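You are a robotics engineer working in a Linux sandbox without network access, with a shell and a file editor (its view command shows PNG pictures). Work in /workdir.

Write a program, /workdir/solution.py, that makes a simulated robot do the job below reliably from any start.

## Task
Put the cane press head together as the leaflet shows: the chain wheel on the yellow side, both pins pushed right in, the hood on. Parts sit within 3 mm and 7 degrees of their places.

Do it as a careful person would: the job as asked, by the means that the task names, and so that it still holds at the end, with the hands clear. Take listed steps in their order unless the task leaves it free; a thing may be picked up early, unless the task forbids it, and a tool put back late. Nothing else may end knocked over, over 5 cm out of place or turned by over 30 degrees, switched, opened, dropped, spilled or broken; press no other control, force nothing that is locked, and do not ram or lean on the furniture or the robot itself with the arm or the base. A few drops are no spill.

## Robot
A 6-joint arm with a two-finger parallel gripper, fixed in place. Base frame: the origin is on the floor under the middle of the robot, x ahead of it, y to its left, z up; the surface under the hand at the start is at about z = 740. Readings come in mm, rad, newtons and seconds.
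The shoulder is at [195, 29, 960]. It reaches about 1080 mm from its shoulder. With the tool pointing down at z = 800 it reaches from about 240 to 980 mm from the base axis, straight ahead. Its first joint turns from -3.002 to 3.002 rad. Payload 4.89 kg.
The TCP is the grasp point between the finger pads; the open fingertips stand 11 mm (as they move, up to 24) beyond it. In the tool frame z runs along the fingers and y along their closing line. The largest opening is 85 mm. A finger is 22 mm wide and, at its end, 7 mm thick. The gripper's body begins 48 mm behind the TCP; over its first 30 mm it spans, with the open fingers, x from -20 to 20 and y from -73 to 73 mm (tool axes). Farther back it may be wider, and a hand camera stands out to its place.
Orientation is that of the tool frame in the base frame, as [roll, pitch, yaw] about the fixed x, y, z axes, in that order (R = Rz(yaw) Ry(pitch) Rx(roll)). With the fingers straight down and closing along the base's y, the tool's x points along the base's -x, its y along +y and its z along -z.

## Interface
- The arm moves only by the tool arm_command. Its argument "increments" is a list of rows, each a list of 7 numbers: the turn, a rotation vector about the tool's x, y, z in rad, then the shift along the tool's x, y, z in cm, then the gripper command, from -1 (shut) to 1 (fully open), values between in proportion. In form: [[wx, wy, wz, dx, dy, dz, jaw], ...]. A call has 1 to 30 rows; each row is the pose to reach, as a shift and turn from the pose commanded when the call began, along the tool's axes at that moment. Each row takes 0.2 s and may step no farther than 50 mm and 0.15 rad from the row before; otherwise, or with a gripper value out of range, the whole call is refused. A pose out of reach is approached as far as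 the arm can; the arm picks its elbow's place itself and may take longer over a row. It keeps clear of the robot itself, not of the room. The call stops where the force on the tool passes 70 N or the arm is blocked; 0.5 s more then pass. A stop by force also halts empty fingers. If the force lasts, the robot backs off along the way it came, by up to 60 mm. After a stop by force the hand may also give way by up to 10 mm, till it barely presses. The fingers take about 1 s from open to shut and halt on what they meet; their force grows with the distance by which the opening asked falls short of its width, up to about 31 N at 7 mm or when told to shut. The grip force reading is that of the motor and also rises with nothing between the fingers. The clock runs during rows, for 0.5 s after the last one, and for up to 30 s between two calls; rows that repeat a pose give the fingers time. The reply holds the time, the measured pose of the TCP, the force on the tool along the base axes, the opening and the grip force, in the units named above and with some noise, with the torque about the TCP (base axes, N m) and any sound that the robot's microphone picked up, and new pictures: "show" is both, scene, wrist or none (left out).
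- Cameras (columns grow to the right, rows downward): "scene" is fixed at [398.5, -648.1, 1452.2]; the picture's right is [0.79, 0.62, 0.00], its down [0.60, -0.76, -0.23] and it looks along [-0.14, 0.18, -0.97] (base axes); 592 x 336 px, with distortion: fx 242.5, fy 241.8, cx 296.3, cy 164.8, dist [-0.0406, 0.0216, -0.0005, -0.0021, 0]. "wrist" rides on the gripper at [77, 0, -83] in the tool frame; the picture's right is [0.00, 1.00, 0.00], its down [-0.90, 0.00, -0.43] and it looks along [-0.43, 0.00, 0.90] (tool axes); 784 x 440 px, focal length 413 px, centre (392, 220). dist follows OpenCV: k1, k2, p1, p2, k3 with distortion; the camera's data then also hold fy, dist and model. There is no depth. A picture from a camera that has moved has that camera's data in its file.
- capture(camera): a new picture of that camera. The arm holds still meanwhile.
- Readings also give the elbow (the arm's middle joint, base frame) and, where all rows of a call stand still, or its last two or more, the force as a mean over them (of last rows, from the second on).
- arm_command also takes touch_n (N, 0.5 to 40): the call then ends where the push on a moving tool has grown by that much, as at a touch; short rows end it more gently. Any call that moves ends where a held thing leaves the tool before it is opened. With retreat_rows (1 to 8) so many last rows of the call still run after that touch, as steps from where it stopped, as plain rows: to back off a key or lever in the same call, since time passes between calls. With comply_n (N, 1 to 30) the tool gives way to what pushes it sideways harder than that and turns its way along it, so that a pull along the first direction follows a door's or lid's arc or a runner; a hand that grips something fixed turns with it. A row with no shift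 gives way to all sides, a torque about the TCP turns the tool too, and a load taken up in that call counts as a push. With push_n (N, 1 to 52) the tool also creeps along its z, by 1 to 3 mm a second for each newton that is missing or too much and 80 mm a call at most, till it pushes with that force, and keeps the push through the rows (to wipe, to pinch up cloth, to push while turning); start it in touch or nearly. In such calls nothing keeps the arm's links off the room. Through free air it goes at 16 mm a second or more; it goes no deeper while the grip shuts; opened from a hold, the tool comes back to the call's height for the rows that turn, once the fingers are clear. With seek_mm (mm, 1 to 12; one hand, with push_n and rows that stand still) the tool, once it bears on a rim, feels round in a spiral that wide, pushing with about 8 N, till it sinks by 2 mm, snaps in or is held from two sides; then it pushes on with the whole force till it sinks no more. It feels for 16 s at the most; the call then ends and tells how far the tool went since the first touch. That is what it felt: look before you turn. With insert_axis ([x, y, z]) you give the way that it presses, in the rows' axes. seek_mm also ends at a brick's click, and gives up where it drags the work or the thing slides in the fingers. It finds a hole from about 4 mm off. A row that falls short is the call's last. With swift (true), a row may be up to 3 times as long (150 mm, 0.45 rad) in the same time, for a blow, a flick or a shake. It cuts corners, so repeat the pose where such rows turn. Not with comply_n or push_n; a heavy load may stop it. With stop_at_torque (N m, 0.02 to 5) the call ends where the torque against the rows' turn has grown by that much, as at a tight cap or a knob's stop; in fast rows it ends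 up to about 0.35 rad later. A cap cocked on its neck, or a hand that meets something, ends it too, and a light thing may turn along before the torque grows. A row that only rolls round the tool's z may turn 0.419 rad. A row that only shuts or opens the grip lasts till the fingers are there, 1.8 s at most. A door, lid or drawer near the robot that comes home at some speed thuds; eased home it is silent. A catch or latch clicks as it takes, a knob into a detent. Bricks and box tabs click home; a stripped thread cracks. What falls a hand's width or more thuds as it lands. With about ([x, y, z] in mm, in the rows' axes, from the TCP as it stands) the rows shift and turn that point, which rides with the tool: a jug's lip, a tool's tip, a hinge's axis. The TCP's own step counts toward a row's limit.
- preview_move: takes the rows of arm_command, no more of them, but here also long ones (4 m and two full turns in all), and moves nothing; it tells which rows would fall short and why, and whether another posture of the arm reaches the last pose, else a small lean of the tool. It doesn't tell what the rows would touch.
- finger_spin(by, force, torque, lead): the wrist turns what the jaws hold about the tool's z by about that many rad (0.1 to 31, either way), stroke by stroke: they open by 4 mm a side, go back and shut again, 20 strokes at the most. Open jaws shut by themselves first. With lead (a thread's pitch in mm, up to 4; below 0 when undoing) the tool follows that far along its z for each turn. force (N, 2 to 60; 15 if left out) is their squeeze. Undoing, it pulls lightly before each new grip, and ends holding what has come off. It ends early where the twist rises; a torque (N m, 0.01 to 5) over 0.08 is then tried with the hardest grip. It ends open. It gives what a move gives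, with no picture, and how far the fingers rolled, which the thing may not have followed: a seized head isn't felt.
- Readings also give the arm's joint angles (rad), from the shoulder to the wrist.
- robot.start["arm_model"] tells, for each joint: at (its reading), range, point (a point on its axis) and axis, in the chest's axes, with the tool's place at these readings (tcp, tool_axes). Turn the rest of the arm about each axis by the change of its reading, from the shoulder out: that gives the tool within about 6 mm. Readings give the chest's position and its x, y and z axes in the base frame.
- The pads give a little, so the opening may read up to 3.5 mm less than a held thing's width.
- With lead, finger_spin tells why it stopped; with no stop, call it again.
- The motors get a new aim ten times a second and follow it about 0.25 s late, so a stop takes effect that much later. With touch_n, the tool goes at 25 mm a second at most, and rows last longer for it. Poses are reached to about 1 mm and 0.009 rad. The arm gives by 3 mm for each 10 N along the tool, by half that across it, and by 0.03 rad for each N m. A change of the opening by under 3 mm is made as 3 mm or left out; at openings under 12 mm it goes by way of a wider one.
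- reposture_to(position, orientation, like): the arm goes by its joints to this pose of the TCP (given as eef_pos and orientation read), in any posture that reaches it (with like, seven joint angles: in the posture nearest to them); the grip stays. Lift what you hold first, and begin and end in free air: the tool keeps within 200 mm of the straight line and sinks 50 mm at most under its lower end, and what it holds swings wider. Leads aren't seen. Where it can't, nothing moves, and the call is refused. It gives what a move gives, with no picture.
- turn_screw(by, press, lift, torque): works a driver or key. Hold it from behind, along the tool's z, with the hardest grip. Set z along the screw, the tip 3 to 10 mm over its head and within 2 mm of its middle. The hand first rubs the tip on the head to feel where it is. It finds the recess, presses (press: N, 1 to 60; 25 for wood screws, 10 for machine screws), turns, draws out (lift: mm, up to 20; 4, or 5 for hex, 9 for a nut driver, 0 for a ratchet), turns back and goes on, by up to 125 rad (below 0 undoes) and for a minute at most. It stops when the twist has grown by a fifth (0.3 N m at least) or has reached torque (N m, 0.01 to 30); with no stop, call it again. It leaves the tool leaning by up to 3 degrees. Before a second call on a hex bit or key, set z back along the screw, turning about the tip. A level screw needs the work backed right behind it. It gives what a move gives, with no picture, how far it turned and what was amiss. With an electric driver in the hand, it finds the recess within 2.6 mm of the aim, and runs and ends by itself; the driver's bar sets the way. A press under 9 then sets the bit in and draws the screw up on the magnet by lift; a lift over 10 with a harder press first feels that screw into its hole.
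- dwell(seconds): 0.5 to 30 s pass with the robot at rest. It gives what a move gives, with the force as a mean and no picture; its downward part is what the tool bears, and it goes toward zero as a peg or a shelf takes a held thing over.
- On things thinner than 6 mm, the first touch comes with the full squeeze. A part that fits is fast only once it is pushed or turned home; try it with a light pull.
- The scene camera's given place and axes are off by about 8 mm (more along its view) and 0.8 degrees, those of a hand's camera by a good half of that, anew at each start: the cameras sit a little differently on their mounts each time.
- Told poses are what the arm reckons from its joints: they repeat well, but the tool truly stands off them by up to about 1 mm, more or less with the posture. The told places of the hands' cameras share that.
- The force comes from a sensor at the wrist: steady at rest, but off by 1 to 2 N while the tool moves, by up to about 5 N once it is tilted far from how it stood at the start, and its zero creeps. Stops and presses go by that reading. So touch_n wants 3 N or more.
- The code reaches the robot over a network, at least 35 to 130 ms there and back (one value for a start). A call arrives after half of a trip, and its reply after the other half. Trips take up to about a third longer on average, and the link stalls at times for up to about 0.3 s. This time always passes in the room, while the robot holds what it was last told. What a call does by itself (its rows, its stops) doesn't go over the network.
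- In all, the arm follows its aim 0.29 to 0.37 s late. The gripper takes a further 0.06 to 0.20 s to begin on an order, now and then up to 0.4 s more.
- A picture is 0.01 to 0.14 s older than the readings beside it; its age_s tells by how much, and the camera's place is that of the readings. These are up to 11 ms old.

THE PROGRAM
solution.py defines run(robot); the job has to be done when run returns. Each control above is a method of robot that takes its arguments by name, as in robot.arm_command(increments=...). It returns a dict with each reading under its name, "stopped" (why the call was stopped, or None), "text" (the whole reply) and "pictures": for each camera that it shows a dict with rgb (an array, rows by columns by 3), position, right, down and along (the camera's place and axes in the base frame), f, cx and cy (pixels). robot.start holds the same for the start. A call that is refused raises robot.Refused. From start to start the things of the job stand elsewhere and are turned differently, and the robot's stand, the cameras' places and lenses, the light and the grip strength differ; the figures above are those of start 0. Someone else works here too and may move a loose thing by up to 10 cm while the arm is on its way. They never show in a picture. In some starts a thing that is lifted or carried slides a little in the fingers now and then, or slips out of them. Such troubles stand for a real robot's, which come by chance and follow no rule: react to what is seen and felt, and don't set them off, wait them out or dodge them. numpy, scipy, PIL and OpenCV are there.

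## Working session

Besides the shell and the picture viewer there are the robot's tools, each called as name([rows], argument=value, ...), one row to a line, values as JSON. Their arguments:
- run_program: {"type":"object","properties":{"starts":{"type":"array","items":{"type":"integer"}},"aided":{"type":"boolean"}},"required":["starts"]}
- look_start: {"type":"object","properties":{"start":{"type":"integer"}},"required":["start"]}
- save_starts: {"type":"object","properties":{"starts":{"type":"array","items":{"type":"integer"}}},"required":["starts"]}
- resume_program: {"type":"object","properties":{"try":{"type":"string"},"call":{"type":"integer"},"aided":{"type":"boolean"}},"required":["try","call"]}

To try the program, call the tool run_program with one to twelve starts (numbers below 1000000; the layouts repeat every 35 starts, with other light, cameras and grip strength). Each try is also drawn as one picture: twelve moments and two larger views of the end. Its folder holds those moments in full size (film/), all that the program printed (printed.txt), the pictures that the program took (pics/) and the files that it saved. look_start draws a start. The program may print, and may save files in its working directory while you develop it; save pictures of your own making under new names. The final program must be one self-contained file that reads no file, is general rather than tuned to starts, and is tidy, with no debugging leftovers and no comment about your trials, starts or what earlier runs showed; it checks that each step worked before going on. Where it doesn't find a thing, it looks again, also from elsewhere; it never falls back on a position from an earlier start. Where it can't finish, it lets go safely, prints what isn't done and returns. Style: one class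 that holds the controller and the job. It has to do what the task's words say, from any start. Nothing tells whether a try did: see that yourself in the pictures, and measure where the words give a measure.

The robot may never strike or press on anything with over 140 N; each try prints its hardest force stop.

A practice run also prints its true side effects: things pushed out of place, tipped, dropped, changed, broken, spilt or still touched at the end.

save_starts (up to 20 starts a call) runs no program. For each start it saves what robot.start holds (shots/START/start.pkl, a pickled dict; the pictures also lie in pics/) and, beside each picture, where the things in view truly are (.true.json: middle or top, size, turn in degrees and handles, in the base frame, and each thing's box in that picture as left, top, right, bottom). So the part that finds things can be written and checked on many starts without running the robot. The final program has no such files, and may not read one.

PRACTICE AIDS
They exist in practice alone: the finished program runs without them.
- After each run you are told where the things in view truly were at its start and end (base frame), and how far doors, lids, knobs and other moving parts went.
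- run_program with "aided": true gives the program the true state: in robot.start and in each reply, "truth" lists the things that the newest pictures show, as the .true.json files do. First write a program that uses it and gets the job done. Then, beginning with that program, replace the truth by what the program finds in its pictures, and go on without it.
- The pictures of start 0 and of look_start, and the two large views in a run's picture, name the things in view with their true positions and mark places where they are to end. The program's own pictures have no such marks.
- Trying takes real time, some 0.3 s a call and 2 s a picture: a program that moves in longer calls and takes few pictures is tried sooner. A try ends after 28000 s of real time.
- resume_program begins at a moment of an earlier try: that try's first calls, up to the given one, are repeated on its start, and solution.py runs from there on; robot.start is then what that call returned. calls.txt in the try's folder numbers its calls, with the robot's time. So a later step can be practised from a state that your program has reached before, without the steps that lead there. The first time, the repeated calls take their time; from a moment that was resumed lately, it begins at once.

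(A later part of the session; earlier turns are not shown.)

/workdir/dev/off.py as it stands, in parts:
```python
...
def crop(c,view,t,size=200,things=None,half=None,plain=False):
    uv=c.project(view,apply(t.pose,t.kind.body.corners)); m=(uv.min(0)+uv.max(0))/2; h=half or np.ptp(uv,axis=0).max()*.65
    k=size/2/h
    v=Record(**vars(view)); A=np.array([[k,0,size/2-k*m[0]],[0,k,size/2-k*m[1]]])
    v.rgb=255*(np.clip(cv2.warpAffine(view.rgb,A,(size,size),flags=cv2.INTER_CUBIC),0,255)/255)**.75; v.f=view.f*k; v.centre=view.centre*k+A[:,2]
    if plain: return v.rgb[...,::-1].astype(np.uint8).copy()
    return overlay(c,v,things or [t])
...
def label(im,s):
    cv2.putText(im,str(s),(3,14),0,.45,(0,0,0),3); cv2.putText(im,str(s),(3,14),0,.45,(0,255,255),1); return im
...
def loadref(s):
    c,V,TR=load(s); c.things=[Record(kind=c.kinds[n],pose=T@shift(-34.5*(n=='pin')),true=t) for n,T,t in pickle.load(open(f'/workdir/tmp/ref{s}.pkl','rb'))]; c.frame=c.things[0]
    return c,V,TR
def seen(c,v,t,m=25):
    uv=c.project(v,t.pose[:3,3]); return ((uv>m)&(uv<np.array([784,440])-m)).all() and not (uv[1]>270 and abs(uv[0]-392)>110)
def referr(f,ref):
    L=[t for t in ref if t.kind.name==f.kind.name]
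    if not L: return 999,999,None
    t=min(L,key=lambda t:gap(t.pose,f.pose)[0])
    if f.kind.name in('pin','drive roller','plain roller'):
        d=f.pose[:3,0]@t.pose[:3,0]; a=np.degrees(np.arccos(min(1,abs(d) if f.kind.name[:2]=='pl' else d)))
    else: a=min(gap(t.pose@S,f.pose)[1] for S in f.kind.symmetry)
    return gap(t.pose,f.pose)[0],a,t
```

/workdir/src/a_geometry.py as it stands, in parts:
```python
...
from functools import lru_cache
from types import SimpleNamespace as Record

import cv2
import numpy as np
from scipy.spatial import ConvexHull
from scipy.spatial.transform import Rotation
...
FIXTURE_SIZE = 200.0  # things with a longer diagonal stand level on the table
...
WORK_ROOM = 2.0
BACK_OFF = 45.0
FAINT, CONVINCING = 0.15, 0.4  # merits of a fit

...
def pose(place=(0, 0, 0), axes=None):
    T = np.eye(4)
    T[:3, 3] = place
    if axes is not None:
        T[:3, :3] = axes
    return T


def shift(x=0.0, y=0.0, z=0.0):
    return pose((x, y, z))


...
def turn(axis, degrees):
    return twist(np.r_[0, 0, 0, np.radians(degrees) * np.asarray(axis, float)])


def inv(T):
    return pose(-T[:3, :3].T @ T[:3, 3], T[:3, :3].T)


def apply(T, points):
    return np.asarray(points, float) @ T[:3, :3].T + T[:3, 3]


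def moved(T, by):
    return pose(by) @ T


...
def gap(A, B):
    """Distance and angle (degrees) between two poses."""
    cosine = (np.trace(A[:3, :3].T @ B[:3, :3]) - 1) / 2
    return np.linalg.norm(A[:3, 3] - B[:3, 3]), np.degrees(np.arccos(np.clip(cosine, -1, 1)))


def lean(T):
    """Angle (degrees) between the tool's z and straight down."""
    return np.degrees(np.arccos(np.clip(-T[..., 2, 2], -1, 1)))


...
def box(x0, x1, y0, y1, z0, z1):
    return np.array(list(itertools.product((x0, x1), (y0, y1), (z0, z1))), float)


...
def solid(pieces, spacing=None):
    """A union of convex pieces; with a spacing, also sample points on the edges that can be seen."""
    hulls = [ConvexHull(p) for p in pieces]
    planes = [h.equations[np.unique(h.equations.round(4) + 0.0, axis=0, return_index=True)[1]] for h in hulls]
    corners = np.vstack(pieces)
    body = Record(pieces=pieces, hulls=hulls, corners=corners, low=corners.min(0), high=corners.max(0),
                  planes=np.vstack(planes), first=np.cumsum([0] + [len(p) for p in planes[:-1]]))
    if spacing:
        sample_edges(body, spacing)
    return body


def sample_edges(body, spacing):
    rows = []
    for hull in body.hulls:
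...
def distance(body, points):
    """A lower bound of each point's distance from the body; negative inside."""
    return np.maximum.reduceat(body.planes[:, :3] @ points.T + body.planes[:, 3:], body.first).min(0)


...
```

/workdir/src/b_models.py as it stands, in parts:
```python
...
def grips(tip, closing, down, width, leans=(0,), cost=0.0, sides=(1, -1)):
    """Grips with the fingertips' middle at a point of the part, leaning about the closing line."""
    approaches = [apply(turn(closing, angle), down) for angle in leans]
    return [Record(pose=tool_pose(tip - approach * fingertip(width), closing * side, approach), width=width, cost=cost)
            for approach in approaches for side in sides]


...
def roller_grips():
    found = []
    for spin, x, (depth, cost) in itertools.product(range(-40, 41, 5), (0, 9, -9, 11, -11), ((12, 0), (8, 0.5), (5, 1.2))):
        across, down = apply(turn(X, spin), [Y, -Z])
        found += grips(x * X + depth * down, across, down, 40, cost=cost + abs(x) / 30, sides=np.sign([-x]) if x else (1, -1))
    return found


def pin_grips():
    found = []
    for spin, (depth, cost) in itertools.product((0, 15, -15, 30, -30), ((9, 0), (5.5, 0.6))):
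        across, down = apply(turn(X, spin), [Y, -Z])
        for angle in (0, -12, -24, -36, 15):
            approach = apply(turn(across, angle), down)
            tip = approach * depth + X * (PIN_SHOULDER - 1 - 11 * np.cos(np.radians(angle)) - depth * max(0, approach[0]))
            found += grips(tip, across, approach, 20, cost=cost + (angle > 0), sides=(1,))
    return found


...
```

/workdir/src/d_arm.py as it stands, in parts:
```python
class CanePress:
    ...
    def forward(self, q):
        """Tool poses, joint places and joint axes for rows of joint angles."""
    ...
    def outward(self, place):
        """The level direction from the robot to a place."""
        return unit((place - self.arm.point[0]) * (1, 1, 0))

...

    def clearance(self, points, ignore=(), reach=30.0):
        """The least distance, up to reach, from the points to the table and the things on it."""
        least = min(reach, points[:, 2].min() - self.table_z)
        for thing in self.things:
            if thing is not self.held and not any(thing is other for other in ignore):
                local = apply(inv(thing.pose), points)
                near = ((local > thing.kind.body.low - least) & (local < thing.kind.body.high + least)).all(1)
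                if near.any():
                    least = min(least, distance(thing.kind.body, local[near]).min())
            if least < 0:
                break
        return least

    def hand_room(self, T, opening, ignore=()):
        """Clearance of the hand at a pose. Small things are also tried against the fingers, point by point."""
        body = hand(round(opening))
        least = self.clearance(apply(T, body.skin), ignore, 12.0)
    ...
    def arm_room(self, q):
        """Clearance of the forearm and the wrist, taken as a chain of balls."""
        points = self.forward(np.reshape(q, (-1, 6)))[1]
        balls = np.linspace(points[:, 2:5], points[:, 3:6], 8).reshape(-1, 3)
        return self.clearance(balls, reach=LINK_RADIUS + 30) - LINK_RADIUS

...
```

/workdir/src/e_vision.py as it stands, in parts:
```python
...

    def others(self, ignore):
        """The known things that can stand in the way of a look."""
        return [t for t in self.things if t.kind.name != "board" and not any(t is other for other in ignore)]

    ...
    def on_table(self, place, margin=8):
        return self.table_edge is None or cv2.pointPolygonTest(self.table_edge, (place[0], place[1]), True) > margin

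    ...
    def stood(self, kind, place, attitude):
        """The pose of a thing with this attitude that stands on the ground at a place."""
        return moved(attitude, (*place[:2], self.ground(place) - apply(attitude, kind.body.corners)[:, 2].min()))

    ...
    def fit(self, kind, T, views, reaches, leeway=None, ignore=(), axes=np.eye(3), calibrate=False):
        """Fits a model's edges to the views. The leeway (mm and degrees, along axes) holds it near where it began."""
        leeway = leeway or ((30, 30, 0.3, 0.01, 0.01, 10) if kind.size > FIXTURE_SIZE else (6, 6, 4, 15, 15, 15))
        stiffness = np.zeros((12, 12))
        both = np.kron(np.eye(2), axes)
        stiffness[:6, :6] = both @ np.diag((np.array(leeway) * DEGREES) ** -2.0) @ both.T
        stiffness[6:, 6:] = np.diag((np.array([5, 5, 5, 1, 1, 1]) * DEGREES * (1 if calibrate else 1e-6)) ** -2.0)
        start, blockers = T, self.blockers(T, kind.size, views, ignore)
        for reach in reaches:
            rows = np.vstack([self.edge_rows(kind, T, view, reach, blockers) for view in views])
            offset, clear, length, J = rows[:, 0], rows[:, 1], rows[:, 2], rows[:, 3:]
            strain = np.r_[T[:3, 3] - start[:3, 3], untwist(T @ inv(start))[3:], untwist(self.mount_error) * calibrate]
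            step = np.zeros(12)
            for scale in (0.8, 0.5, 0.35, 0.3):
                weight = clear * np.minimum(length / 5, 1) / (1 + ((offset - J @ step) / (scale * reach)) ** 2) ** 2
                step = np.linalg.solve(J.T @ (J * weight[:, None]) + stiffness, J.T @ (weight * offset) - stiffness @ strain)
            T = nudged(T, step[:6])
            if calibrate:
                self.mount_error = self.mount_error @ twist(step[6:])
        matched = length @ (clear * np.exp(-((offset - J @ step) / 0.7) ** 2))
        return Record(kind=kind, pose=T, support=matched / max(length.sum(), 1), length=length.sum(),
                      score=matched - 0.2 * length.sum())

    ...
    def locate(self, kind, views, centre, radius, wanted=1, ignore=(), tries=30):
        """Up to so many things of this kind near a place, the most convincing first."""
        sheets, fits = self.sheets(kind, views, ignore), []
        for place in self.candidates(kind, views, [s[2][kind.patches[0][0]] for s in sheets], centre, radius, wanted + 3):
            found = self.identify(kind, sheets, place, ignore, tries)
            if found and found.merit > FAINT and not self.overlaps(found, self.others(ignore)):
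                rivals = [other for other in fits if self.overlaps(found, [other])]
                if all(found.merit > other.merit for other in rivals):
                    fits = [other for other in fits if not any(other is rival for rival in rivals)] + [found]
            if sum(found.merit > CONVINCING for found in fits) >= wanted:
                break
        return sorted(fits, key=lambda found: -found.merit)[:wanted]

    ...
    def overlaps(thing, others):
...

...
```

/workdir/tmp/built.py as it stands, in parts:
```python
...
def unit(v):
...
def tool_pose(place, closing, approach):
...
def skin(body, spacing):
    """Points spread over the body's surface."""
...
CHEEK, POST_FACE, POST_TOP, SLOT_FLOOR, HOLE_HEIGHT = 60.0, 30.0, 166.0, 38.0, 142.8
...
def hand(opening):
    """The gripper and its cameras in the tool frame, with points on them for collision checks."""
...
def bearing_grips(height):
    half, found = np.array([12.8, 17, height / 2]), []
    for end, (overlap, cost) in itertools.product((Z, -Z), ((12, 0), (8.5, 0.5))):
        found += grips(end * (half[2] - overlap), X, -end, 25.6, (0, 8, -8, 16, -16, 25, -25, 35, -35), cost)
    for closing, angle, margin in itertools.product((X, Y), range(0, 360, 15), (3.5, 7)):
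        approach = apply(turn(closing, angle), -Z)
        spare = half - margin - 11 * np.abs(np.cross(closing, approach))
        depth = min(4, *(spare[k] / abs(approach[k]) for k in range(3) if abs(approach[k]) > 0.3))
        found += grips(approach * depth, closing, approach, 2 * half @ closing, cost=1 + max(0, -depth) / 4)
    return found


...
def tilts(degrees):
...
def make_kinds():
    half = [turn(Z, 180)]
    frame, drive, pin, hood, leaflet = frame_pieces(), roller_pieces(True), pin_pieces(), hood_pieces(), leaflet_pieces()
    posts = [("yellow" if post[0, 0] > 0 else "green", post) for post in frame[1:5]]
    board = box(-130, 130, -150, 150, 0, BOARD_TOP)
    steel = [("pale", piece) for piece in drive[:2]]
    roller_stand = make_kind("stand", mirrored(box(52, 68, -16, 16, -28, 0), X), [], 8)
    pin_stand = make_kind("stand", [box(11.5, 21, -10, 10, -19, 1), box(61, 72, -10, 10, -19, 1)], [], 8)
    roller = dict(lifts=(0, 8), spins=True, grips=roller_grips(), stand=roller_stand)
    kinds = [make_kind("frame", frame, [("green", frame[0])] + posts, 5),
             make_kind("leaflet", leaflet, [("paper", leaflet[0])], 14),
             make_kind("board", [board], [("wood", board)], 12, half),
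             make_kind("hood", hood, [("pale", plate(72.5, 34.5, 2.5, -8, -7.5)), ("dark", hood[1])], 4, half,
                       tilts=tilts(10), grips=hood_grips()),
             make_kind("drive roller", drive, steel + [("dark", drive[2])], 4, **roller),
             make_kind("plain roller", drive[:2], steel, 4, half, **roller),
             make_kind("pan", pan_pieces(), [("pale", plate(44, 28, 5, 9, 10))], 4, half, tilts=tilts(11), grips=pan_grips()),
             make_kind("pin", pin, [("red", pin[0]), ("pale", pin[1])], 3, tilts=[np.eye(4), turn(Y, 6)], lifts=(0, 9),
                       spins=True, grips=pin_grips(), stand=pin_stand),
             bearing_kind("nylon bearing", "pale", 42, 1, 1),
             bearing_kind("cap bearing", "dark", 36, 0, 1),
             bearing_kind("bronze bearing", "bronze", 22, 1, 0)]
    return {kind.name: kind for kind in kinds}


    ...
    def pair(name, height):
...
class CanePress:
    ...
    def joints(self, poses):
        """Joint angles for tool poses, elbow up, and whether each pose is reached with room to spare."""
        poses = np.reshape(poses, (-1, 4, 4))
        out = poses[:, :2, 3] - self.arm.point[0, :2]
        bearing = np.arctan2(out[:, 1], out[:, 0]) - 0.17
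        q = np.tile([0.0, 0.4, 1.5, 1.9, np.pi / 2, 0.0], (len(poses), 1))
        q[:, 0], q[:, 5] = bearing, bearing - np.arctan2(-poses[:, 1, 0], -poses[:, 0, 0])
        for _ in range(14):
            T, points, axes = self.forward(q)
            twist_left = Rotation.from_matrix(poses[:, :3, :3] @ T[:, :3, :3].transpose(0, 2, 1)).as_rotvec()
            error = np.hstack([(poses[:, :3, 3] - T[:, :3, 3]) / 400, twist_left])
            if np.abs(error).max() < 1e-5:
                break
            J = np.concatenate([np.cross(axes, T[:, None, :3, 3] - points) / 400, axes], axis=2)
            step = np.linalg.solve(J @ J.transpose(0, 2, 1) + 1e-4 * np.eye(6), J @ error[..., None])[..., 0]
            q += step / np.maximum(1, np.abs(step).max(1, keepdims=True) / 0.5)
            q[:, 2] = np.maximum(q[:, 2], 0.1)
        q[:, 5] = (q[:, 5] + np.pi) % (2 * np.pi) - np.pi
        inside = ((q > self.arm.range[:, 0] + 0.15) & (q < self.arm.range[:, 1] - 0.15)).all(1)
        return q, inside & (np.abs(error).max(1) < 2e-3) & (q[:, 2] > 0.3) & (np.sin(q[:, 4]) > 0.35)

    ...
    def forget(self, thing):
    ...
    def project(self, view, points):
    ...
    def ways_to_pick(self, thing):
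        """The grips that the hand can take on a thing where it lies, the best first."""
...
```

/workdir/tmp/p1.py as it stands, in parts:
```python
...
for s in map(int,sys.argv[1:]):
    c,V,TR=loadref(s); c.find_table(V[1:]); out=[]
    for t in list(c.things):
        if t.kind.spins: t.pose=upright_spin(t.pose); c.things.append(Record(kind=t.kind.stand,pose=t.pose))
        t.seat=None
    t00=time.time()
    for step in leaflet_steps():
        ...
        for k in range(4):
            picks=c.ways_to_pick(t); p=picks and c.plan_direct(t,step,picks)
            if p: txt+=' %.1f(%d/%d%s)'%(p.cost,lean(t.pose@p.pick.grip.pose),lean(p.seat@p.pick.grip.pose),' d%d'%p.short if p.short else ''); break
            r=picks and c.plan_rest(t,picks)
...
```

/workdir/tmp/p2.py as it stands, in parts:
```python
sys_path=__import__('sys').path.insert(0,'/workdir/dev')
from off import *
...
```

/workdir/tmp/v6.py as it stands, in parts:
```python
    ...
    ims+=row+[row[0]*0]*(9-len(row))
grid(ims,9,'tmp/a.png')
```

```bash
cd /workdir; export OMP_NUM_THREADS=1 OPENBLAS_NUM_THREADS=1; python - <<'E'
import re
def sub(f,a,b):
    s=open(f).read(); assert s.count(a)==1,(f,a,s.count(a)); open(f,'w').write(s.replace(a,b))
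sub('src/d_arm.py','''        points = self.forward(np.reshape(q, (-1, 6)))[1]
        balls =''','''        _, points, axes = self.forward(np.reshape(q, (-1, 6)))
        points[:, 5] += axes[:, 5] * ((points[:, 4] - points[:, 5]) * axes[:, 5]).sum(1, keepdims=True)
        balls =''')
sub('src/d_arm.py','''        least = min(reach, points[:, 2].min() - self.table_z)
        for thing in self.things:
            if thing is not self.held and not any(thing is other for other in ignore):
                local = apply(inv(thing.pose), points)
                near = ((local > thing.kind.body.low - least) & (local < thing.kind.body.high + least)).all(1)
                if near.any():
                    least = min(least, distance(thing.kind.body, local[near]).min())
            if least < 0:
                break
        return least
''','''        least = min(reach, points[:, 2].min() - self.table_z)
        bounds = box(*np.c_[points.min(0), points.max(0)].ravel())
        for thing in self.things:
            to_thing, low, high = inv(thing.pose), thing.kind.body.low - least, thing.kind.body.high + least
            corners = apply(to_thing, bounds)
            if (corners.max(0) > low).all() and (corners.min(0) < high).all() and thing not in (self.held, *ignore):
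                local = apply(to_thing, points)
                near = ((local > low) & (local < high)).all(1)
                if near.any():
                    least = min(least, distance(thing.kind.body, local[near]).min())
            if least < 0:
                break
        return least
''')
sub('src/a_geometry.py','from types import SimpleNamespace as Record\n','from types import SimpleNamespace as Record\n')
sub('src/b_models.py','''    for spin, x, (depth, cost) in itertools.product(range(-40, 41, 5), (0, 9, -9, 11, -11), ((12, 0), (8, 0.5), (5, 1.2))):
        across, down = apply(turn(X, spin), [Y, -Z])
        found += grips(x * X + depth * down, across, down, 40, cost=cost + abs(x) / 30, sides=np.sign([-x]) if x else (1, -1))
    return found
''','''    for spin, (depth, cost) in itertools.product(range(-40, 41, 10), ((12, 0), (8, 0.5), (5, 1.2))):
        across, down = apply(turn(X, spin), [Y, -Z])
        for x in (9, -9, 11, -11):
            found += grips(x * X + depth * down, across, down, 40, cost=cost + abs(x) / 30, sides=[-np.sign(x)])
        found += grips(depth * down, across, down, 40, (0, 15, -15, 30, -30, 45, -45) if depth == 8 else (0,), cost)
    return found
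''')
sub('src/b_models.py','PIN_SHOULDER - 1 - 11','PIN_SHOULDER - 2.5 - 11')
sub('src/b_models.py','return body\n\n\n\ndef grips','return body\n\n\ndef grips')
E
grep -n "is other\|is thing\|is not\|is rival" src/*.py | cut -c1-170
```

```text
src/a_geometry.py:37:    if axes is not None:
src/d_arm.py:95:            if 0 < least and thing is not self.held and gap(thing.pose, T)[0] < 70 + thing.kind.size / 2 < 170:
src/d_arm.py:154:        self.things = [other for other in self.things if other is not thing]
src/e_vision.py:33:        if self.table_edge is not None and colour != "paper":
src/e_vision.py:40:        return [t for t in self.things if t.kind.name != "board" and not any(t is other for other in ignore)]
src/e_vision.py:206:                    fits = [other for other in fits if not any(other is rival for rival in rivals)] + [found]
src/f_plan.py:88:            if other is not thing:
```

```bash
cd /workdir; export OMP_NUM_THREADS=1 OPENBLAS_NUM_THREADS=1; python - <<'E'
import re
def sub(f,a,b,n=1):
    s=open(f).read(); assert n is None or s.count(a)==n,(f,a,s.count(a)); open(f,'w').write(s.replace(a,b))
for f in('src/d_arm.py','src/e_vision.py'): sub(f,'ignore=()','ignore=None',None)
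sub('src/d_arm.py','''        for thing in self.things:
            to_thing, low''','''        for thing in self.things:
            if thing is self.held or thing is ignore:
                continue
            to_thing, low''')
sub('src/d_arm.py',' and thing not in (self.held, *ignore):',':')
sub('src/e_vision.py','''    def others(self, ignore):''','''    def others(self, ignore=None):''')
sub('src/e_vision.py','not any(t is other for other in ignore)]','t is not ignore]')
sub('src/e_vision.py','''                rivals = [other for other in fits if self.overlaps(found, [other])]
                if all(found.merit > other.merit for other in rivals):
                    fits = [other for other in fits if not any(other is rival for rival in rivals)] + [found]
''','''                if not self.overlaps(found, [other for other in fits if other.merit > found.merit]):
                    fits = [other for other in fits if not self.overlaps(found, [other])] + [found]
''')
sub('src/e_vision.py','''        return Record(kind=kind, pose=T, support=''','''        return Record(kind=kind, pose=T, step=None, support=''')
E
cat > src/f_plan.py <<'E'

    # -------------------------------------------------------------------------------------- planning

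    def reachable(self, paths):
        """For each list of tool poses: whether the arm reaches them all, and its joints at the first."""
        paths = np.array(paths).reshape(len(paths), -1, 4, 4)
        q, reached = self.joints(paths)
        return reached.reshape(len(paths), -1).all(1), q[::paths.shape[1]]

    @staticmethod
    def cramp(room):
        return max(0.0, 7 - room) ** 2 / 12

    def grips_in_reach(self, kind, P):
        """The grips that the arm can bring to a part at this pose, with what each would cost in the open."""
        usable = [grip for grip in kind.grips if lean(P @ grip.pose) < MOST_LEAN]
        tools = [P @ grip.pose for grip in usable]
        reached, q = self.reachable([[T, T @ shift(z=-BACK_OFF), moved(T, LIFT * Z)] for T in tools])
        return [Record(grip=grip, tool=T, joints=joints, opening=None,
                       cost=grip.cost + lean(T) / 30 + abs(joints[5] - joints[0]) / 8)
                for grip, T, ok, joints in zip(usable, tools, reached, q) if ok]

    def has_room(self, thing, pick):
        """Whether the hand can get to a grip. The first call settles how wide to open, and adds to the cost."""
        if pick.opening is None:
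            pick.opening, T, options = 0, pick.tool, []
            closed = self.hand_room(T, pick.grip.width, thing)
            if closed > WORK_ROOM and self.arm_room(pick.joints) > 10:
                closed = min(closed, *(self.hand_room(moved(T, Z * up), pick.grip.width, thing) for up in (LIFT / 2, LIFT)))
                for extra, cost in ((16, 0.0), (9, 0.8)):
                    opening = max(pick.grip.width + extra, 13)
                    room = min(closed, *(self.hand_room(T @ shift(z=-back), opening, thing) for back in (0, 15, 30, BACK_OFF)))
                    options += [(cost + self.cramp(room), opening)] * bool(room > WORK_ROOM)
                    if room > 6:
                        break
            if options:
                pick.cost, pick.opening = pick.cost + min(options)[0], min(options)[1]
        return pick.opening > 0

    @staticmethod
    def run_in(kind, step):
        """How far out of its seat a part is clear of the frame."""
        corners = apply(step.seat, kind.body.corners)
        return (POST_TOP - corners[:, 2].min() if step.way[2] else corners[:, 1].max() + POST_FACE) + 9

    def seat_option(self, thing, step, T, width, least_room=WORK_ROOM):
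        """How far short of the seated tool pose T the hand has to let go, and what that costs; None if it can't."""
        out = -self.frame.pose[:3, :3] @ step.way
        run_in, last = self.run_in(thing.kind, step), 12.0
        if not thing.kind.slide and self.hand_room(T, width, thing) < least_room:
            return None
        reached, q = self.reachable([[moved(T, out * d) for d in (0, run_in / 2, run_in + HOVER)]])
        if not reached[0] or self.arm_room(q[0]) < 10:
            return None
        rooms, short = [], run_in
        while short > 0:
            lower = max(0, short - np.clip(last - 2, 2, 10))
            last = min(self.hand_room(moved(T, out * lower), w, thing) for w in (width, width + RELEASE))
            if last < least_room + 1.5 * bool(thing.kind.slide):
                break
            rooms, short = rooms + [last], lower
        if short > min(thing.kind.slide, max(0, run_in - 35)):
            return None
        room = np.percentile(rooms, 40) if short else min(rooms)
        return Record(short=short, cost=self.cramp(room) + short / 25 + lean(T) / 15 + abs(q[0, 5] - q[0, 0]) / 8)

    def plan_direct(self, thing, step, picks):
        """The best way from where the part lies straight into its seat, or None."""
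        spins = [turn(X, angle) for angle in range(-40, 41, 10)] if thing.kind.spins else [np.eye(4)]
        seats = [step.seat @ S @ spin for S in thing.kind.symmetry for spin in spins]
        pairs = [(pick.cost + lean(seat @ pick.grip.pose) / 15, pick, seat) for pick in picks for seat in seats
                 if lean(seat @ pick.grip.pose) < 37]
        best = None
        for least, pick, seat in sorted(pairs, key=lambda pair: pair[0]):
            if best and least > best.cost - 0.3 - best.short / 25:
                break
            if pick.opening != 0:
                option = self.seat_option(thing, step, self.frame.pose @ seat @ pick.grip.pose, pick.grip.width)
                if option and self.has_room(thing, pick) and (best is None or pick.cost + option.cost < best.cost):
                    best = Record(pick=pick, seat=seat, cost=pick.cost + option.cost, short=option.short)
        return best

    def free_spots(self, thing):
        """Level places within easy reach where a part can be put down, the roomiest first."""
        grid = np.mgrid[-520:521:20, -320:201:20, 0:1].reshape(3, -1).T
        places = np.array([p for p in apply(self.frame.pose, grid)
                           if self.on_table(p, 30 + thing.kind.size / 2) and 420 < np.linalg.norm(p[:2]) < 850])
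        room = np.full(len(places), 130.0)
        for other in self.things:
            if other.kind.name == "board":
                local = np.abs(apply(inv(other.pose), places)[:, :2]) - other.kind.body.high[:2]
                room[np.abs(local.max(1)) < thing.kind.size / 2 + 12] = 0
            elif other is not thing:
                near = cKDTree(apply(other.pose, other.kind.skin)[:, :2]).query(places[:, :2])[0]
                room = np.minimum(room, near * (0.7 if other.kind.size > FIXTURE_SIZE else 1))
        spots = []
        for k in np.argsort(np.linalg.norm(places - thing.pose[:3, 3], axis=1) / 25 - room):
            if room[k] > thing.kind.size / 2 + 12 and len(spots) < 4 and all(gap(pose(places[k]), pose(s))[0] > 70 for s in spots):
                spots.append(places[k])
        return spots

    def plan_rest(self, thing, picks):
        """A pick and a free spot that leave the part as upright as can be, and handy for the next grip."""
        kind = thing.kind
        picks = list(itertools.islice((p for p in sorted(picks, key=lambda p: p.cost) if self.has_room(thing, p)), 50))
        spins = [turn(X, angle) for angle in (0, 20, -20)] if kind.spins else [np.eye(4)]
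        tail = kind.tilts[-1] if kind.spins else np.eye(4)
        rests = [tail @ rest @ S @ spin for rest in kind.rests for S in kind.symmetry for spin in spins]
        options = []
        for rank, spot in enumerate(self.free_spots(thing)):
            out = self.outward(spot)
            for rest, yaw in itertools.product(rests, range(0, 360, 30)):
                P = self.stood(kind, spot, turn(Z, yaw) @ rest)
                top = max((P @ kind.symmetry)[:, :3, 2], key=lambda axis: axis[2] - 0.1 * axis @ out)
                upset = 0 if kind.spins else round(1 - top[2])
                awkward = 1 + top @ out if upset == 1 else abs(P[:3, 0] @ out) / 2
                options += [(20 * upset + 2 * awkward + rank / 2 + pick.cost + lean(P @ pick.grip.pose) / 30, pick, P)
                            for pick in picks if lean(P @ pick.grip.pose) < MOST_LEAN]
        for _, pick, P in sorted(options, key=lambda option: option[0]):
            T = P @ pick.grip.pose
            if self.hand_room(T, pick.grip.width + RELEASE, thing) > WORK_ROOM:
                reached, q = self.reachable([[T, T @ shift(z=-BACK_OFF), moved(T, LIFT * Z)]])
                if reached[0] and self.has_room(thing, Record(grip=pick.grip, tool=T, joints=q[0], opening=None, cost=0)):
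                    return Record(pick=pick, rest=P)
        return None
E
python - <<'E'
def sub(f,a,b,n=1):
    s=open(f).read(); assert n is None or s.count(a)==n,(f,a,s.count(a)); open(f,'w').write(s.replace(a,b))
sub('/workdir/src/a_geometry.py','import ConvexHull','import ConvexHull, cKDTree')
sub('/workdir/src/a_geometry.py','BACK_OFF = 45.0\n','''BACK_OFF = 45.0  # how far the hand stands back from a grip, along the fingers
LIFT = 30.0  # how far a part is lifted straight up
HOVER = 10.0  # how far from the mouth of its guides a part waits for the last look
RELEASE = 9.0  # how far the fingers open to let go
MOST_LEAN = 62.0
''')
sub('/workdir/tmp/p1.py',"picks=c.ways_to_pick(t);","picks=c.grips_in_reach(t.kind,t.pose);")
sub('/workdir/tmp/p1.py',"c,V,TR=loadref(s);","c,V,TR=loadref(s); c.things=[Record(**vars(t),step=None) for t in c.things]; c.frame=c.things[0];")
E
(timeout 500 python tmp/p1.py 3 4 9 13 15 21 > tmp/o1.txt 2>&1 &  timeout 500 python tmp/p1.py 24 25 27 28 30 34 > tmp/o2.txt 2>&1; wait); cat tmp/o1.txt tmp/o2.txt
```

```text
3 pan 1.6(5/0)|bro FAIL(48 picks r=927)|bro 2.6(0/0 d55)|dri 2.4(30/0)|nyl [R 3.4 38/59] 1.8(7/7 d17)|nyl 1.0(0/0 d13)|pla FAIL(2 picks r=1071)|cap 1.5(8/7)|cap 0.7(0/0)|pin 1.9(0/0)|pin 1.9(0/0)|hoo 0.1(0/0) 13
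4 pan 1.3(0/0)|bro 3.6(22/0 d55)|bro 2.7(0/0 d55)|dri 0.7(0/0)|nyl 1.0(0/0 d13)|nyl [R 2.3 30/59] 1.1(0/0 d13)|pla 0.6(10/0)|cap 0.7(0/0)|cap 0.7(0/0)|pin 2.1(0/0)|pin 2.1(0/0)|hoo 0.2(0/0) 10
9 pan 1.7(12/0)|bro 2.8(0/0 d55)|bro 3.0(0/0 d55)|dri 0.7(0/0)|nyl 1.2(0/0 d13)|nyl FAIL(16 picks r=916)|pla 0.2(0/0)|cap 1.2(0/0)|cap 0.8(0/0)|pin 2.1(0/0)|pin 2.1(0/0)|hoo 0.2(0/0) 9
13 pan 1.6(10/0)|bro 4.1(0/0 d52)|bro 2.8(0/0 d55)|dri 0.7(0/0)|nyl [R 2.4 29/59] 1.2(0/0 d13)|nyl 1.0(0/0 d13)|pla 0.2(0/0)|cap 1.4(22/0)|cap 0.8(0/0)|pin 2.2(1/0)|pin 2.1(0/0)|hoo 0.2(0/0) 11
15 pan 1.7(8/0)|bro 2.8(0/0 d55)|bro 2.7(0/0 d55)|dri 1.5(20/0)|nyl 1.0(0/0 d13)|nyl [R 3.0 44/45] 0.9(0/0 d13)|pla 3.8(40/0)|cap 0.6(0/0)|cap 1.5(22/0)|pin 1.9(0/0)|pin 1.9(0/0)|hoo 0.1(0/0) 12
21 pan [R 0.7 0/0] 1.4(0/0)|bro 4.4(27/0 d52)|bro 2.8(0/0 d55)|dri 1.5(20/0)|nyl 2.0(7/7 d17)|nyl 3.1(6/25 d20)|pla 3.9(40/0)|cap 1.7(8/7)|cap 0.6(0/0)|pin 1.9(0/0)|pin 1.9(0/0)|hoo 0.1(0/0) 14
24 pan 1.3(0/0)|bro [R 4.3 34/35] 2.8(0/0 d55)|bro 2.7(0/0 d55)|dri 0.7(0/0)|nyl 1.1(0/0 d13)|nyl 1.1(0/0 d13)|pla 0.2(0/0)|cap [R 1.6 15/14] 5.5(55/35 d4)|cap 0.7(0/0)|pin 2.1(0/0)|pin 2.1(0/0)|hoo 0.3(0/0) 10
25 pan [R 1.8 32/40] 1.1(0/0)|bro 2.7(0/0 d55)|bro 2.8(0/0 d55)|dri 0.6(0/0)|nyl 2.0(8/7 d17)|nyl 1.1(0/0 d13)|pla 0.2(0/0)|cap 0.7(0/0)|cap 0.8(0/0)|pin 2.1(0/0)|pin 2.1(0/0)|hoo 0.2(0/0) 10
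27 pan 1.8(9/0)|bro 2.8(0/0 d55)|bro 2.8(0/0 d55)|dri 1.0(10/0)|nyl 1.1(0/0 d13)|nyl 1.2(0/0 d13)|pla 1.8(30/0)|cap [R 2.2 30/59] 0.7(0/0)|cap 5.4(54/35 d4)|pin 2.2(1/0)|pin 2.2(1/0)|hoo 0.1(0/0) 11
28 pan 1.2(0/0)|bro 5.3(6/25 d59)|bro 3.2(0/0 d52)|dri 0.7(0/0)|nyl 1.1(0/0 d13)|nyl 1.2(0/0 d13)|pla 0.2(0/0)|cap [R 1.1 0/0] [R 2.2 30/59] 0.7(0/0)|cap 0.7(0/0)|pin 2.1(0/0)|pin 2.1(0/0)|hoo 0.2(0/0) 11
30 pan 1.3(0/0)|bro 2.6(0/0 d55)|bro 2.7(0/0 d55)|dri 0.8(0/0)|nyl [R 2.1 17/14] [R 2.1 30/59] 1.0(0/0 d13)|nyl 0.9(0/0 d13)|pla 0.7(10/0)|cap 4.8(54/35 d4)|cap 0.7(0/0)|pin 1.9(0/0)|pin 1.9(0/0)|hoo 0.1(0/0) 8
34 pan 1.2(0/0)|bro 2.8(0/0 d55)|bro [R 1.3 4/29] 2.6(0/0 d55)|dri 0.7(0/0)|nyl FAIL(26 picks r=604)|nyl 6.1(55/35 d21)|pla 0.2(0/0)|cap 0.7(0/0)|cap 3.4(11/35 d4)|pin 2.1(0/0)|pin 2.1(0/0)|hoo 0.1(0/0) 7
```

```bash
cd /workdir; export OMP_NUM_THREADS=1 OPENBLAS_NUM_THREADS=1; cat > tmp/p3.py <<'E'
sys_path=__import__('sys').path.insert(0,'/workdir/dev')
from off import *
ims=[]
for s,name,r in [(3,'bronze bearing',927),(3,'plain roller',1071),(9,'nylon bearing',916),(34,'nylon bearing',604)]:
    c,V,TR=loadref(s)
    t=min([t for t in c.things if t.kind.name==name],key=lambda t:abs(np.linalg.norm(t.pose[:2,3]-c.arm.point[0,:2])-r))
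    out=c.outward(t.pose[:3,3]); B=np.c_[out,np.cross(Z,out),Z]
    print(s,name,np.round(apply(inv(c.frame.pose),t.pose[:3,3])),'axes in out/left/up',np.round(B.T@t.pose[:3,:3],2).T.tolist())
    P=c.grips_in_reach(t.kind,t.pose)
    L=sorted([(round(c.hand_room(p.tool,p.grip.width+9,t),1),round(c.arm_room(p.joints)),int(lean(p.tool)),p.grip.width,round(p.grip.cost,1)) for p in P])[::-1][:6]; print(str(L).replace('np.float64',''))
    v=max([v for v in V[1:] if seen(c,v,t,10)],key=lambda v:-np.linalg.norm(c.project(v,t.pose[:3,3])-[392,180]))
    ims.append(label(crop(c,v,t,400,c.things,half=130),f'{s} {name}'))
grid(ims,4,'tmp/a.png')
E
python tmp/p3.py
```

```text
3 bronze bearing [-41.  97.  11.] axes in out/left/up [[0.83, 0.56, -0.0], [-0.56, 0.83, -0.0], [-0.0, 0.0, 1.0]]
[((1.4), 9, 45, (25.6), (2.3)), ((1.1), 9, 45, (25.6), (2.3)), ((0.3), 6, 45, (25.6), (1.1)), ((0.2), 6, 45, (25.6), (1.1)), ((-1.0), 22, 14, (34.0), 1.0), ((-1.0), 22, 14, (34.0), 1.0)]
3 plain roller [304.  62.  37.] axes in out/left/up [[0.62, -0.78, -0.0], [0.78, 0.62, 0.0], [-0.0, -0.0, 1.0]]
[((-1.7), 16, 48, 40, 0.5), ((-1.7), 16, 48, 40, 0.5)]
9 nylon bearing [-279.  129.   13.] axes in out/left/up [[0.01, 0.01, -1.0], [0.94, 0.33, 0.01], [0.33, -0.94, -0.0]]
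[((-0.5), 30, 29, (34.0), 1.0), ((-0.5), 30, 29, (34.0), 1.0), ((-1.5), 30, 44, (34.0), 1.0), ((-1.5), 30, 44, (34.0), 1.0), ((-1.7), 30, 29, (34.0), 1.0), ((-1.7), 30, 29, (34.0), 1.0)]
34 nylon bearing [-162.  -81.   13.] axes in out/left/up [[-0.0, 0.0, -1.0], [-0.46, -0.89, -0.0], [-0.89, 0.46, 0.0]]
[((0.2), 30, 0, (34.0), 1.0), ((0.2), 30, 0, (34.0), 1.0), ((0.2), 30, 0, (34.0), 1.0), ((0.2), 30, 0, (34.0), 1.0), ((-1.5), 30, 14, (34.0), 1.0), ((-1.5), 30, 14, (34.0), 1.0)]
```

View /workdir/tmp/a.png

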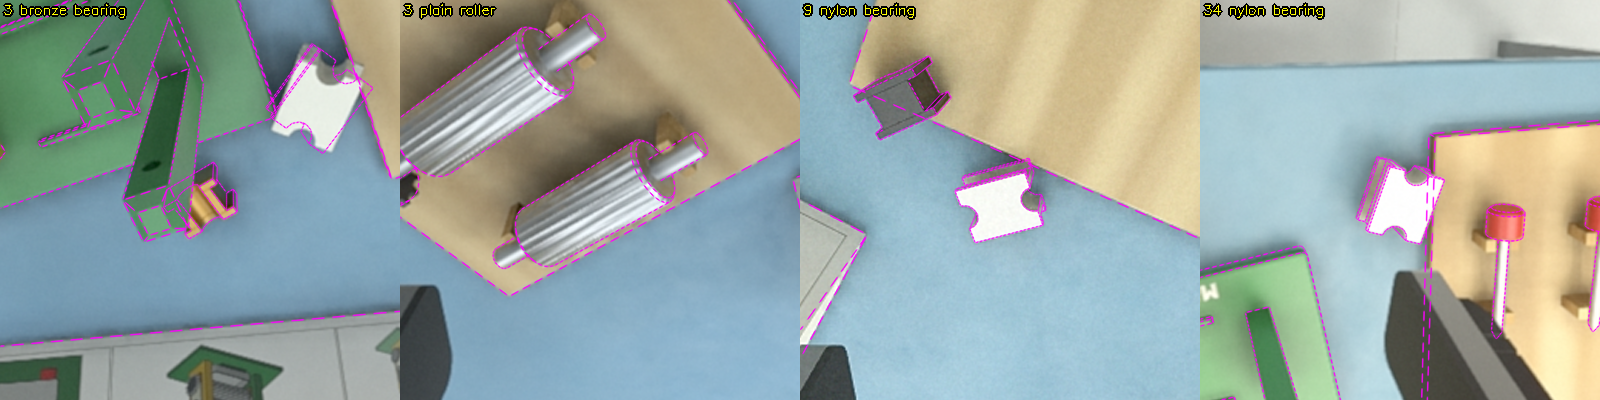

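```bash
cd /workdir; export OMP_NUM_THREADS=1 OPENBLAS_NUM_THREADS=1; cat > tmp/p3.py <<'E'
sys_path=__import__('sys').path.insert(0,'/workdir/dev')
from off import *
c,V,TR=loadref(3); rng=np.random.default_rng(0)
print(c.arm.range.round(2).tolist(), c.arm.point.round(0).tolist(), c.table_z)
def test(t,G,n=8):
    T=np.array([t.pose@g.pose for _,g in G]); q,ok=c.joints(T); q2,ok2=c.joints([moved(S,30*Z) for S in T]); R=[]
    print('reach',(ok&ok2).sum(),len(G))
    for (p,g),S,o,j in zip(G,T,ok&ok2,q):
        if o and lean(S)<65:
            r=min(c.hand_room(S,g.width+9,t),c.arm_room(j)-8)
            if r>0: r=min(r,c.hand_room(S@shift(z=-20),g.width+9,t),c.hand_room(moved(S,30*Z),g.width,t))
            R.append((round(float(r),1),int(lean(S)),round(float(j[2]),2),p))
    print(sum(r[0]>2 for r in R))
    for r in sorted(R)[::-1][:n]: print('  ',r)
t=min([t for t in c.things if t.kind.name=='bronze bearing'],key=lambda t:-np.linalg.norm(t.pose[:2,3]))
G=[]
for cl,yaw,tilt,ang,dep in itertools.product((0,90),(-20,-10,0,10,20),(-20,-10,0,10,20),range(-60,61,10),(0,3)):
    R=turn(Z,cl+yaw)@turn(Y,tilt)@turn(X,ang); a=-R[:3,2]
    for g in grips(a*dep,R[:3,0],a,(25.6 if cl==0 else 34)+abs(yaw)*.3+abs(tilt)*.2): G.append(((cl,yaw,tilt,ang,dep),g))
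test(t,G,10); test(t,[g for g in G if g[0][2]==0],4); test(t,[g for g in G if g[0][1]==0],4)
t=[t for t in c.things if t.kind.name=='plain roller'][0]
t.pose=tool_pose(t.pose[:3,3],unit(np.cross(Z,t.pose[:3,0])),Z)
G=[]
for x,spin,ang,dep in itertools.product((-30,-20,-10,0,10,20,30),range(-50,51,10),range(-50,51,10),(4,8)):
    across,down=apply(turn(X,spin),[Y,-Z])
    for g in grips(x*X+dep*down,across,down,40,(ang,)): G.append(((x,spin,ang,dep),g))
test(t,G);test(t,[g for g in G if abs(g[0][0])<=20]);test(t,[g for g in G if abs(g[0][0])<=0],4)
E
python tmp/p3.py
```

```text
[[-2.97, 2.97], [-1.66, 1.95], [0.03, 2.86], [-1.15, 4.76], [-2.97, 2.97], [-3.05, 3.05]] [[60.0, 0.0, 960.0], [90.0, 135.0, 960.0], [53.0, 9.0, 1385.0], [435.0, -76.0, 1352.0], [462.0, 48.0, 1352.0], [560.0, 26.0, 1252.0]] 740.7302981533629
reach 1145 2600
25
   (7.1, 9, 0.55, (90, 10, 0, -10, 0))
   (7.1, 9, 0.55, (90, 10, 0, -10, 0))
   (7.0, 9, 0.54, (90, 10, 0, -10, 3))
   (7.0, 9, 0.54, (90, 10, 0, -10, 3))
   (6.7, 10, 0.39, (90, -10, 10, 0, 0))
   (6.6, 10, 0.58, (90, 20, 10, 0, 0))
   (5.7, 9, 0.59, (90, 0, 0, -10, 3))
   (5.3, 9, 0.59, (90, 0, 0, -10, 0))
   (4.8, 14, 0.44, (90, -10, -10, -10, 0))
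   (4.8, 14, 0.44, (90, -10, -10, -10, 0))
reach 236 520
15
   (7.1, 9, 0.55, (90, 10, 0, -10, 0))
   (7.1, 9, 0.55, (90, 10, 0, -10, 0))
   (7.0, 9, 0.54, (90, 10, 0, -10, 3))
   (7.0, 9, 0.54, (90, 10, 0, -10, 3))
reach 232 520
10
   (5.7, 9, 0.59, (90, 0, 0, -10, 3))
   (5.3, 9, 0.59, (90, 0, 0, -10, 0))
   (4.2, 9, 0.59, (90, 0, 0, -10, 3))
   (4.1, 9, 0.59, (90, 0, 0, -10, 0))
reach 140 3388
0
   (-0.1, 50, 0.47, (-30, 50, -10, 4))
   (-0.1, 50, 0.47, (-30, 50, -10, 4))
   (-0.1, 50, 0.39, (-20, 50, -10, 4))
   (-0.1, 50, 0.39, (-20, 50, -10, 4))
   (-0.2, 43, 0.48, (-30, 40, -20, 8))
   (-0.2, 43, 0.48, (-30, 40, -20, 8))
   (-0.2, 43, 0.41, (-20, 40, -20, 8))
   (-0.2, 43, 0.41, (-20, 40, -20, 8))
reach 94 2420
0
   (-0.1, 50, 0.39, (-20, 50, -10, 4))
   (-0.1, 50, 0.39, (-20, 50, -10, 4))
   (-0.2, 43, 0.41, (-20, 40, -20, 8))
   (-0.2, 43, 0.41, (-20, 40, -20, 8))
   (-0.2, 43, 0.32, (-10, 40, -20, 8))
   (-0.2, 43, 0.32, (-10, 40, -20, 8))
   (-1.2, 52, 0.53, (-20, 50, -20, 4))
   (-1.2, 52, 0.53, (-20, 50, -20, 4))
reach 20 484
0
   (-1.2, 52, 0.39, (0, 50, -20, 4))
   (-1.2, 52, 0.39, (0, 50, -20, 4))
   (-1.6, 48, 0.33, (0, 40, -30, 8))
   (-1.6, 48, 0.33, (0, 40, -30, 8))
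```

```bash
cd /workdir; export OMP_NUM_THREADS=1 OPENBLAS_NUM_THREADS=1; python - <<'E'
s=open('tmp/p3.py').read()
s=s.replace("test(t,G,10); test(t,[g for g in G if g[0][2]==0],4); test(t,[g for g in G if g[0][1]==0],4)","d=[t for t in c.things if t.kind.name=='drive roller'][0]; c.forget(d); c.things.append(Record(kind=d.kind.stand,pose=tool_pose(d.pose[:3,3],unit(np.cross(Z,d.pose[:3,0])),Z)))")
s=s.replace("G=[]\nfor x,spin","c.things.append(Record(kind=t.kind.stand,pose=t.pose))\nG=[]\nfor x,spin")
open('tmp/p3.py','w').write(s)
E
python tmp/p3.py | tail -n +2
```

```text
reach 140 3388
0
   (1.5, 43, 0.36, (-10, 40, -20, 4))
   (1.5, 43, 0.36, (-10, 40, -20, 4))
   (-0.1, 50, 0.47, (-30, 50, -10, 4))
   (-0.1, 50, 0.47, (-30, 50, -10, 4))
   (-0.1, 50, 0.39, (-20, 50, -10, 4))
   (-0.1, 50, 0.39, (-20, 50, -10, 4))
   (-0.2, 43, 0.48, (-30, 40, -20, 8))
   (-0.2, 43, 0.48, (-30, 40, -20, 8))
reach 94 2420
0
   (1.5, 43, 0.36, (-10, 40, -20, 4))
   (1.5, 43, 0.36, (-10, 40, -20, 4))
   (-0.1, 50, 0.39, (-20, 50, -10, 4))
   (-0.1, 50, 0.39, (-20, 50, -10, 4))
   (-0.2, 43, 0.41, (-20, 40, -20, 8))
   (-0.2, 43, 0.41, (-20, 40, -20, 8))
   (-0.2, 43, 0.32, (-10, 40, -20, 8))
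   (-0.2, 43, 0.32, (-10, 40, -20, 8))
reach 20 484
0
   (-0.3, 48, 0.37, (0, 40, -30, 4))
   (-0.3, 48, 0.37, (0, 40, -30, 4))
   (-1.2, 52, 0.39, (0, 50, -20, 4))
   (-1.2, 52, 0.39, (0, 50, -20, 4))
```

```bash
cd /workdir; export OMP_NUM_THREADS=1 OPENBLAS_NUM_THREADS=1; cat >> tmp/p3.py <<'E'
print('roller',np.round(apply(inv(c.frame.pose),t.pose[:3,3]),1),'drive',np.round(apply(inv(t.pose),d.pose[:3,3])))
for key in [(-20,40,-20,8),(-20,40,-10,4),(-30,40,-20,4),(-30,30,-20,4),(-30,30,-30,4)]:
  for p,g in G:
    if p==key:
        T=t.pose@g.pose; P=apply(T,hand(49).skin); q,ok=c.joints([T]); o=[]
        for th in c.things:
            if th is not t:
                dd=distance(th.kind.body,apply(inv(th.pose),P)); 
                if dd.min()<8: o.append((th.kind.name,round(float(dd.min()),1),np.round(hand(49).skin[dd.argmin()]).tolist()))
        print(p,ok,q[0].round(2),round(c.arm_room(q)),o)
E
python tmp/p3.py | tail -n 11
```

```text
roller [304.3  62.4  37.5] drive [ -0. -88.  -0.]
(-20, 40, -20, 8) [ True] [-0.84  1.46  0.41  2.61  1.35  0.95] 30 [('board', -0.2, [11.0, -32.0, 21.0]), ('stand', -2.1, [20.0, -60.0, -43.0])]
(-20, 40, -20, 8) [ True] [-0.84  1.46  0.41  2.61  1.35 -2.19] 30 [('board', -0.2, [-11.0, 32.0, 21.0]), ('stand', -2.1, [-20.0, 60.0, -43.0])]
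(-20, 40, -10, 4) [False] [-0.89  1.52  0.21  2.35  1.18  0.88] 30 [('board', 4.3, [11.0, -32.0, 21.0]), ('stand', 2.9, [20.0, -59.0, -39.0])]
(-20, 40, -10, 4) [False] [-0.89  1.52  0.21  2.35  1.18 -2.26] 30 [('board', 4.3, [-11.0, 32.0, 21.0]), ('stand', 2.9, [-20.0, 59.0, -39.0])]
(-30, 40, -20, 4) [ True] [-0.84  1.41  0.5   2.65  1.35  0.95] 30 [('board', 2.9, [11.0, -32.0, 21.0]), ('stand', -1.0, [10.0, -58.0, -33.0]), ('stand', 7.2, [11.0, -24.0, 7.0])]
(-30, 40, -20, 4) [ True] [-0.84  1.41  0.5   2.65  1.35 -2.19] 30 [('board', 2.9, [-11.0, 32.0, 21.0]), ('stand', -1.7, [-6.0, 58.0, -33.0]), ('stand', 7.2, [-11.0, 24.0, 7.0])]
(-30, 30, -20, 4) [False] [-0.81  1.47  0.28  2.36  1.47  0.89] 22 [('board', 6.8, [11.0, -32.0, 21.0]), ('stand', 5.5, [10.0, -56.0, -24.0]), ('stand', 7.9, [11.0, -24.0, 12.0])]
(-30, 30, -20, 4) [False] [-0.81  1.47  0.28  2.36  1.47 -2.25] 22 [('board', 6.8, [-11.0, 32.0, 21.0]), ('stand', 5.0, [-6.0, 56.0, -24.0]), ('stand', 7.9, [-11.0, 24.0, 12.0])]
(-30, 30, -30, 4) [ True] [-0.77  1.44  0.41  2.57  1.63  0.93] -2 [('board', 5.2, [11.0, -32.0, 21.0]), ('stand', 4.0, [16.0, -58.0, -33.0]), ('stand', 7.0, [11.0, -24.0, 12.0])]
(-30, 30, -30, 4) [ True] [-0.77  1.44  0.41  2.57  1.63 -2.21] -2 [('board', 5.2, [-11.0, 32.0, 21.0]), ('stand', 4.0, [-16.0, 58.0, -33.0]), ('stand', 7.0, [-11.0, 24.0, 12.0])]
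```

```bash
cd /workdir; export OMP_NUM_THREADS=1 OPENBLAS_NUM_THREADS=1; cat > dev/ed.py <<'E'
def sub(f,a,b,n=1):
    import glob
    f=glob.glob('/workdir/src/'+f+'_*.py')[0] if len(f)==1 else f
    s=open(f).read(); assert n is None or s.count(a)==n,(f,a,s.count(a)); open(f,'w').write(s.replace(a,b))
E
PYTHONPATH=dev python - <<'E'
from ed import sub
sub('b','''    for closing, angle, margin in itertools.product((X, Y), range(0, 360, 15), (3.5, 7)):
        approach = apply(turn(closing, angle), -Z)
        spare = half - margin - 11 * np.abs(np.cross(closing, approach))
        depth = min(4, *(spare[k] / abs(approach[k]) for k in range(3) if abs(approach[k]) > 0.3))
        found += grips(approach * depth, closing, approach, 2 * half @ closing, cost=1 + max(0, -depth) / 4)
''','''    for (closing, cost), angle, less in itertools.product(((X, 1), (Y, 1), (Z, 2)), np.arange(0, 360, 7.5), (0, 5)):
        approach = apply(turn(closing, angle), np.roll(closing, 1))
        spare = half - 3.5 - 11 * np.abs(np.cross(closing, approach))
        depth = min(4, *(spare[k] / abs(approach[k]) for k in range(3) if abs(approach[k]) > 0.3)) - less
        found += grips(approach * depth, closing, approach, 2 * half @ closing, cost=cost + max(0, 1 - depth) / 4)
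''')
sub('b','''        found += grips(depth * down, across, down, 40, (0, 15, -15, 30, -30, 45, -45) if depth == 8 else (0,), cost)
''','''        found += grips(depth * down, across, down, 40, cost=cost)
        for x in (0, 22, -22) if depth == 5 else ():
            found += grips(x * X + depth * down, across, down, 40, (10, -10, 20, -20, 30, -30, 45, -45), cost + abs(x) / 15)
''')
sub('d','(q[:, 2] > 0.3)','(q[:, 2] > 0.2)')
sub('f','''        return [Record(grip=grip, tool=T, joints=joints, opening=None,
                       cost=grip.cost + lean(T) / 30 + abs(joints[5] - joints[0]) / 8)
''','''        return [Record(grip=grip, tool=T, joints=joints, opening=None, cost=grip.cost + lean(T) / 30 + self.strain(joints))
''')
sub('f','abs(q[0, 5] - q[0, 0]) / 8','self.strain(q[0])')
sub('f','''    def grips_in_reach''','''    @staticmethod
    def strain(q):
        """The cost of a posture: a wrist rolled far round, an elbow stretched out."""
        return abs(q[5] - q[0]) / 8 + 3 * max(0.0, 0.5 - q[2])

    def grips_in_reach''')
sub('tmp/p1.py',"            if p: txt","            if p and (p.cost-p.short/25<4 or k>1 or not c.plan_rest(t,picks)): txt")
E
(timeout 500 python tmp/p1.py 3 4 9 13 15 21 > tmp/o1.txt 2>&1 &  timeout 500 python tmp/p1.py 24 25 27 28 30 34 > tmp/o2.txt 2>&1; wait); cat tmp/o1.txt tmp/o2.txt | sed -E 's/\|[a-z]+ [012]\.[0-9]\([0-9]+\/0( d[0-9]+)?\)//g'
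```

```text
3 pan 1.6(5/0)|bro [R 1.5 7/7] 2.6(0/0 d55)|nyl [R 3.9 38/60] 1.8(7/7 d17)|pla 8.0(43/19)|cap 1.5(8/7) 10
4 pan 1.3(0/0)|bro 3.6(22/0 d55)|nyl [R 2.8 30/60] 1.1(0/0 d13) 7
9 pan 1.7(12/0)|bro 3.0(0/0 d55)|nyl [R 3.1 0/0] [R 2.6 29/60] 1.1(0/0 d13) 9
13 pan 1.6(10/0)|bro 4.1(0/0 d52)|nyl [R 2.9 36/52] 1.2(0/0 d13) 9
15 pan 1.7(8/0)|nyl [R 3.0 44/45] 0.9(0/0 d13)|pla 3.7(31/10) 8
21 pan [R 0.7 0/0] 1.4(0/0)|bro 4.0(27/0 d52)|nyl 2.0(7/7 d17)|nyl 3.1(6/25 d20)|pla 3.4(31/10) 11
24 pan 1.3(0/0)|bro [R 4.7 24/25] 2.8(0/0 d55)|cap [R 1.4 7/7] [R 2.2 55/35] 0.8(0/0) 8
25 pan [R 2.0 32/40] 1.1(0/0)|nyl 2.2(8/7 d17) 5
27 pan 1.8(9/0)|cap [R 2.7 30/60] 0.7(0/0)|cap [R 2.1 54/35] 0.7(0/0) 10
28 pan 1.2(0/0)|bro 5.3(6/25 d59)|bro 3.2(0/0 d52)|cap [R 1.1 0/0] [R 2.7 29/60] 0.7(0/0) 8
30 pan 1.3(0/0)|nyl [R 2.0 10/7] [R 2.6 30/59] 1.0(0/0 d13)|cap [R 1.9 54/35] 0.5(0/0) 7
34 pan 1.2(0/0)|bro [R 1.6 4/30] 2.6(0/0 d55)|nyl [R 2.3 0/0] [R 2.7 29/60] 1.2(0/0 d13)|nyl [R 2.5 55/34] 1.2(0/0 d13)|cap 3.4(11/35 d4) 9
```

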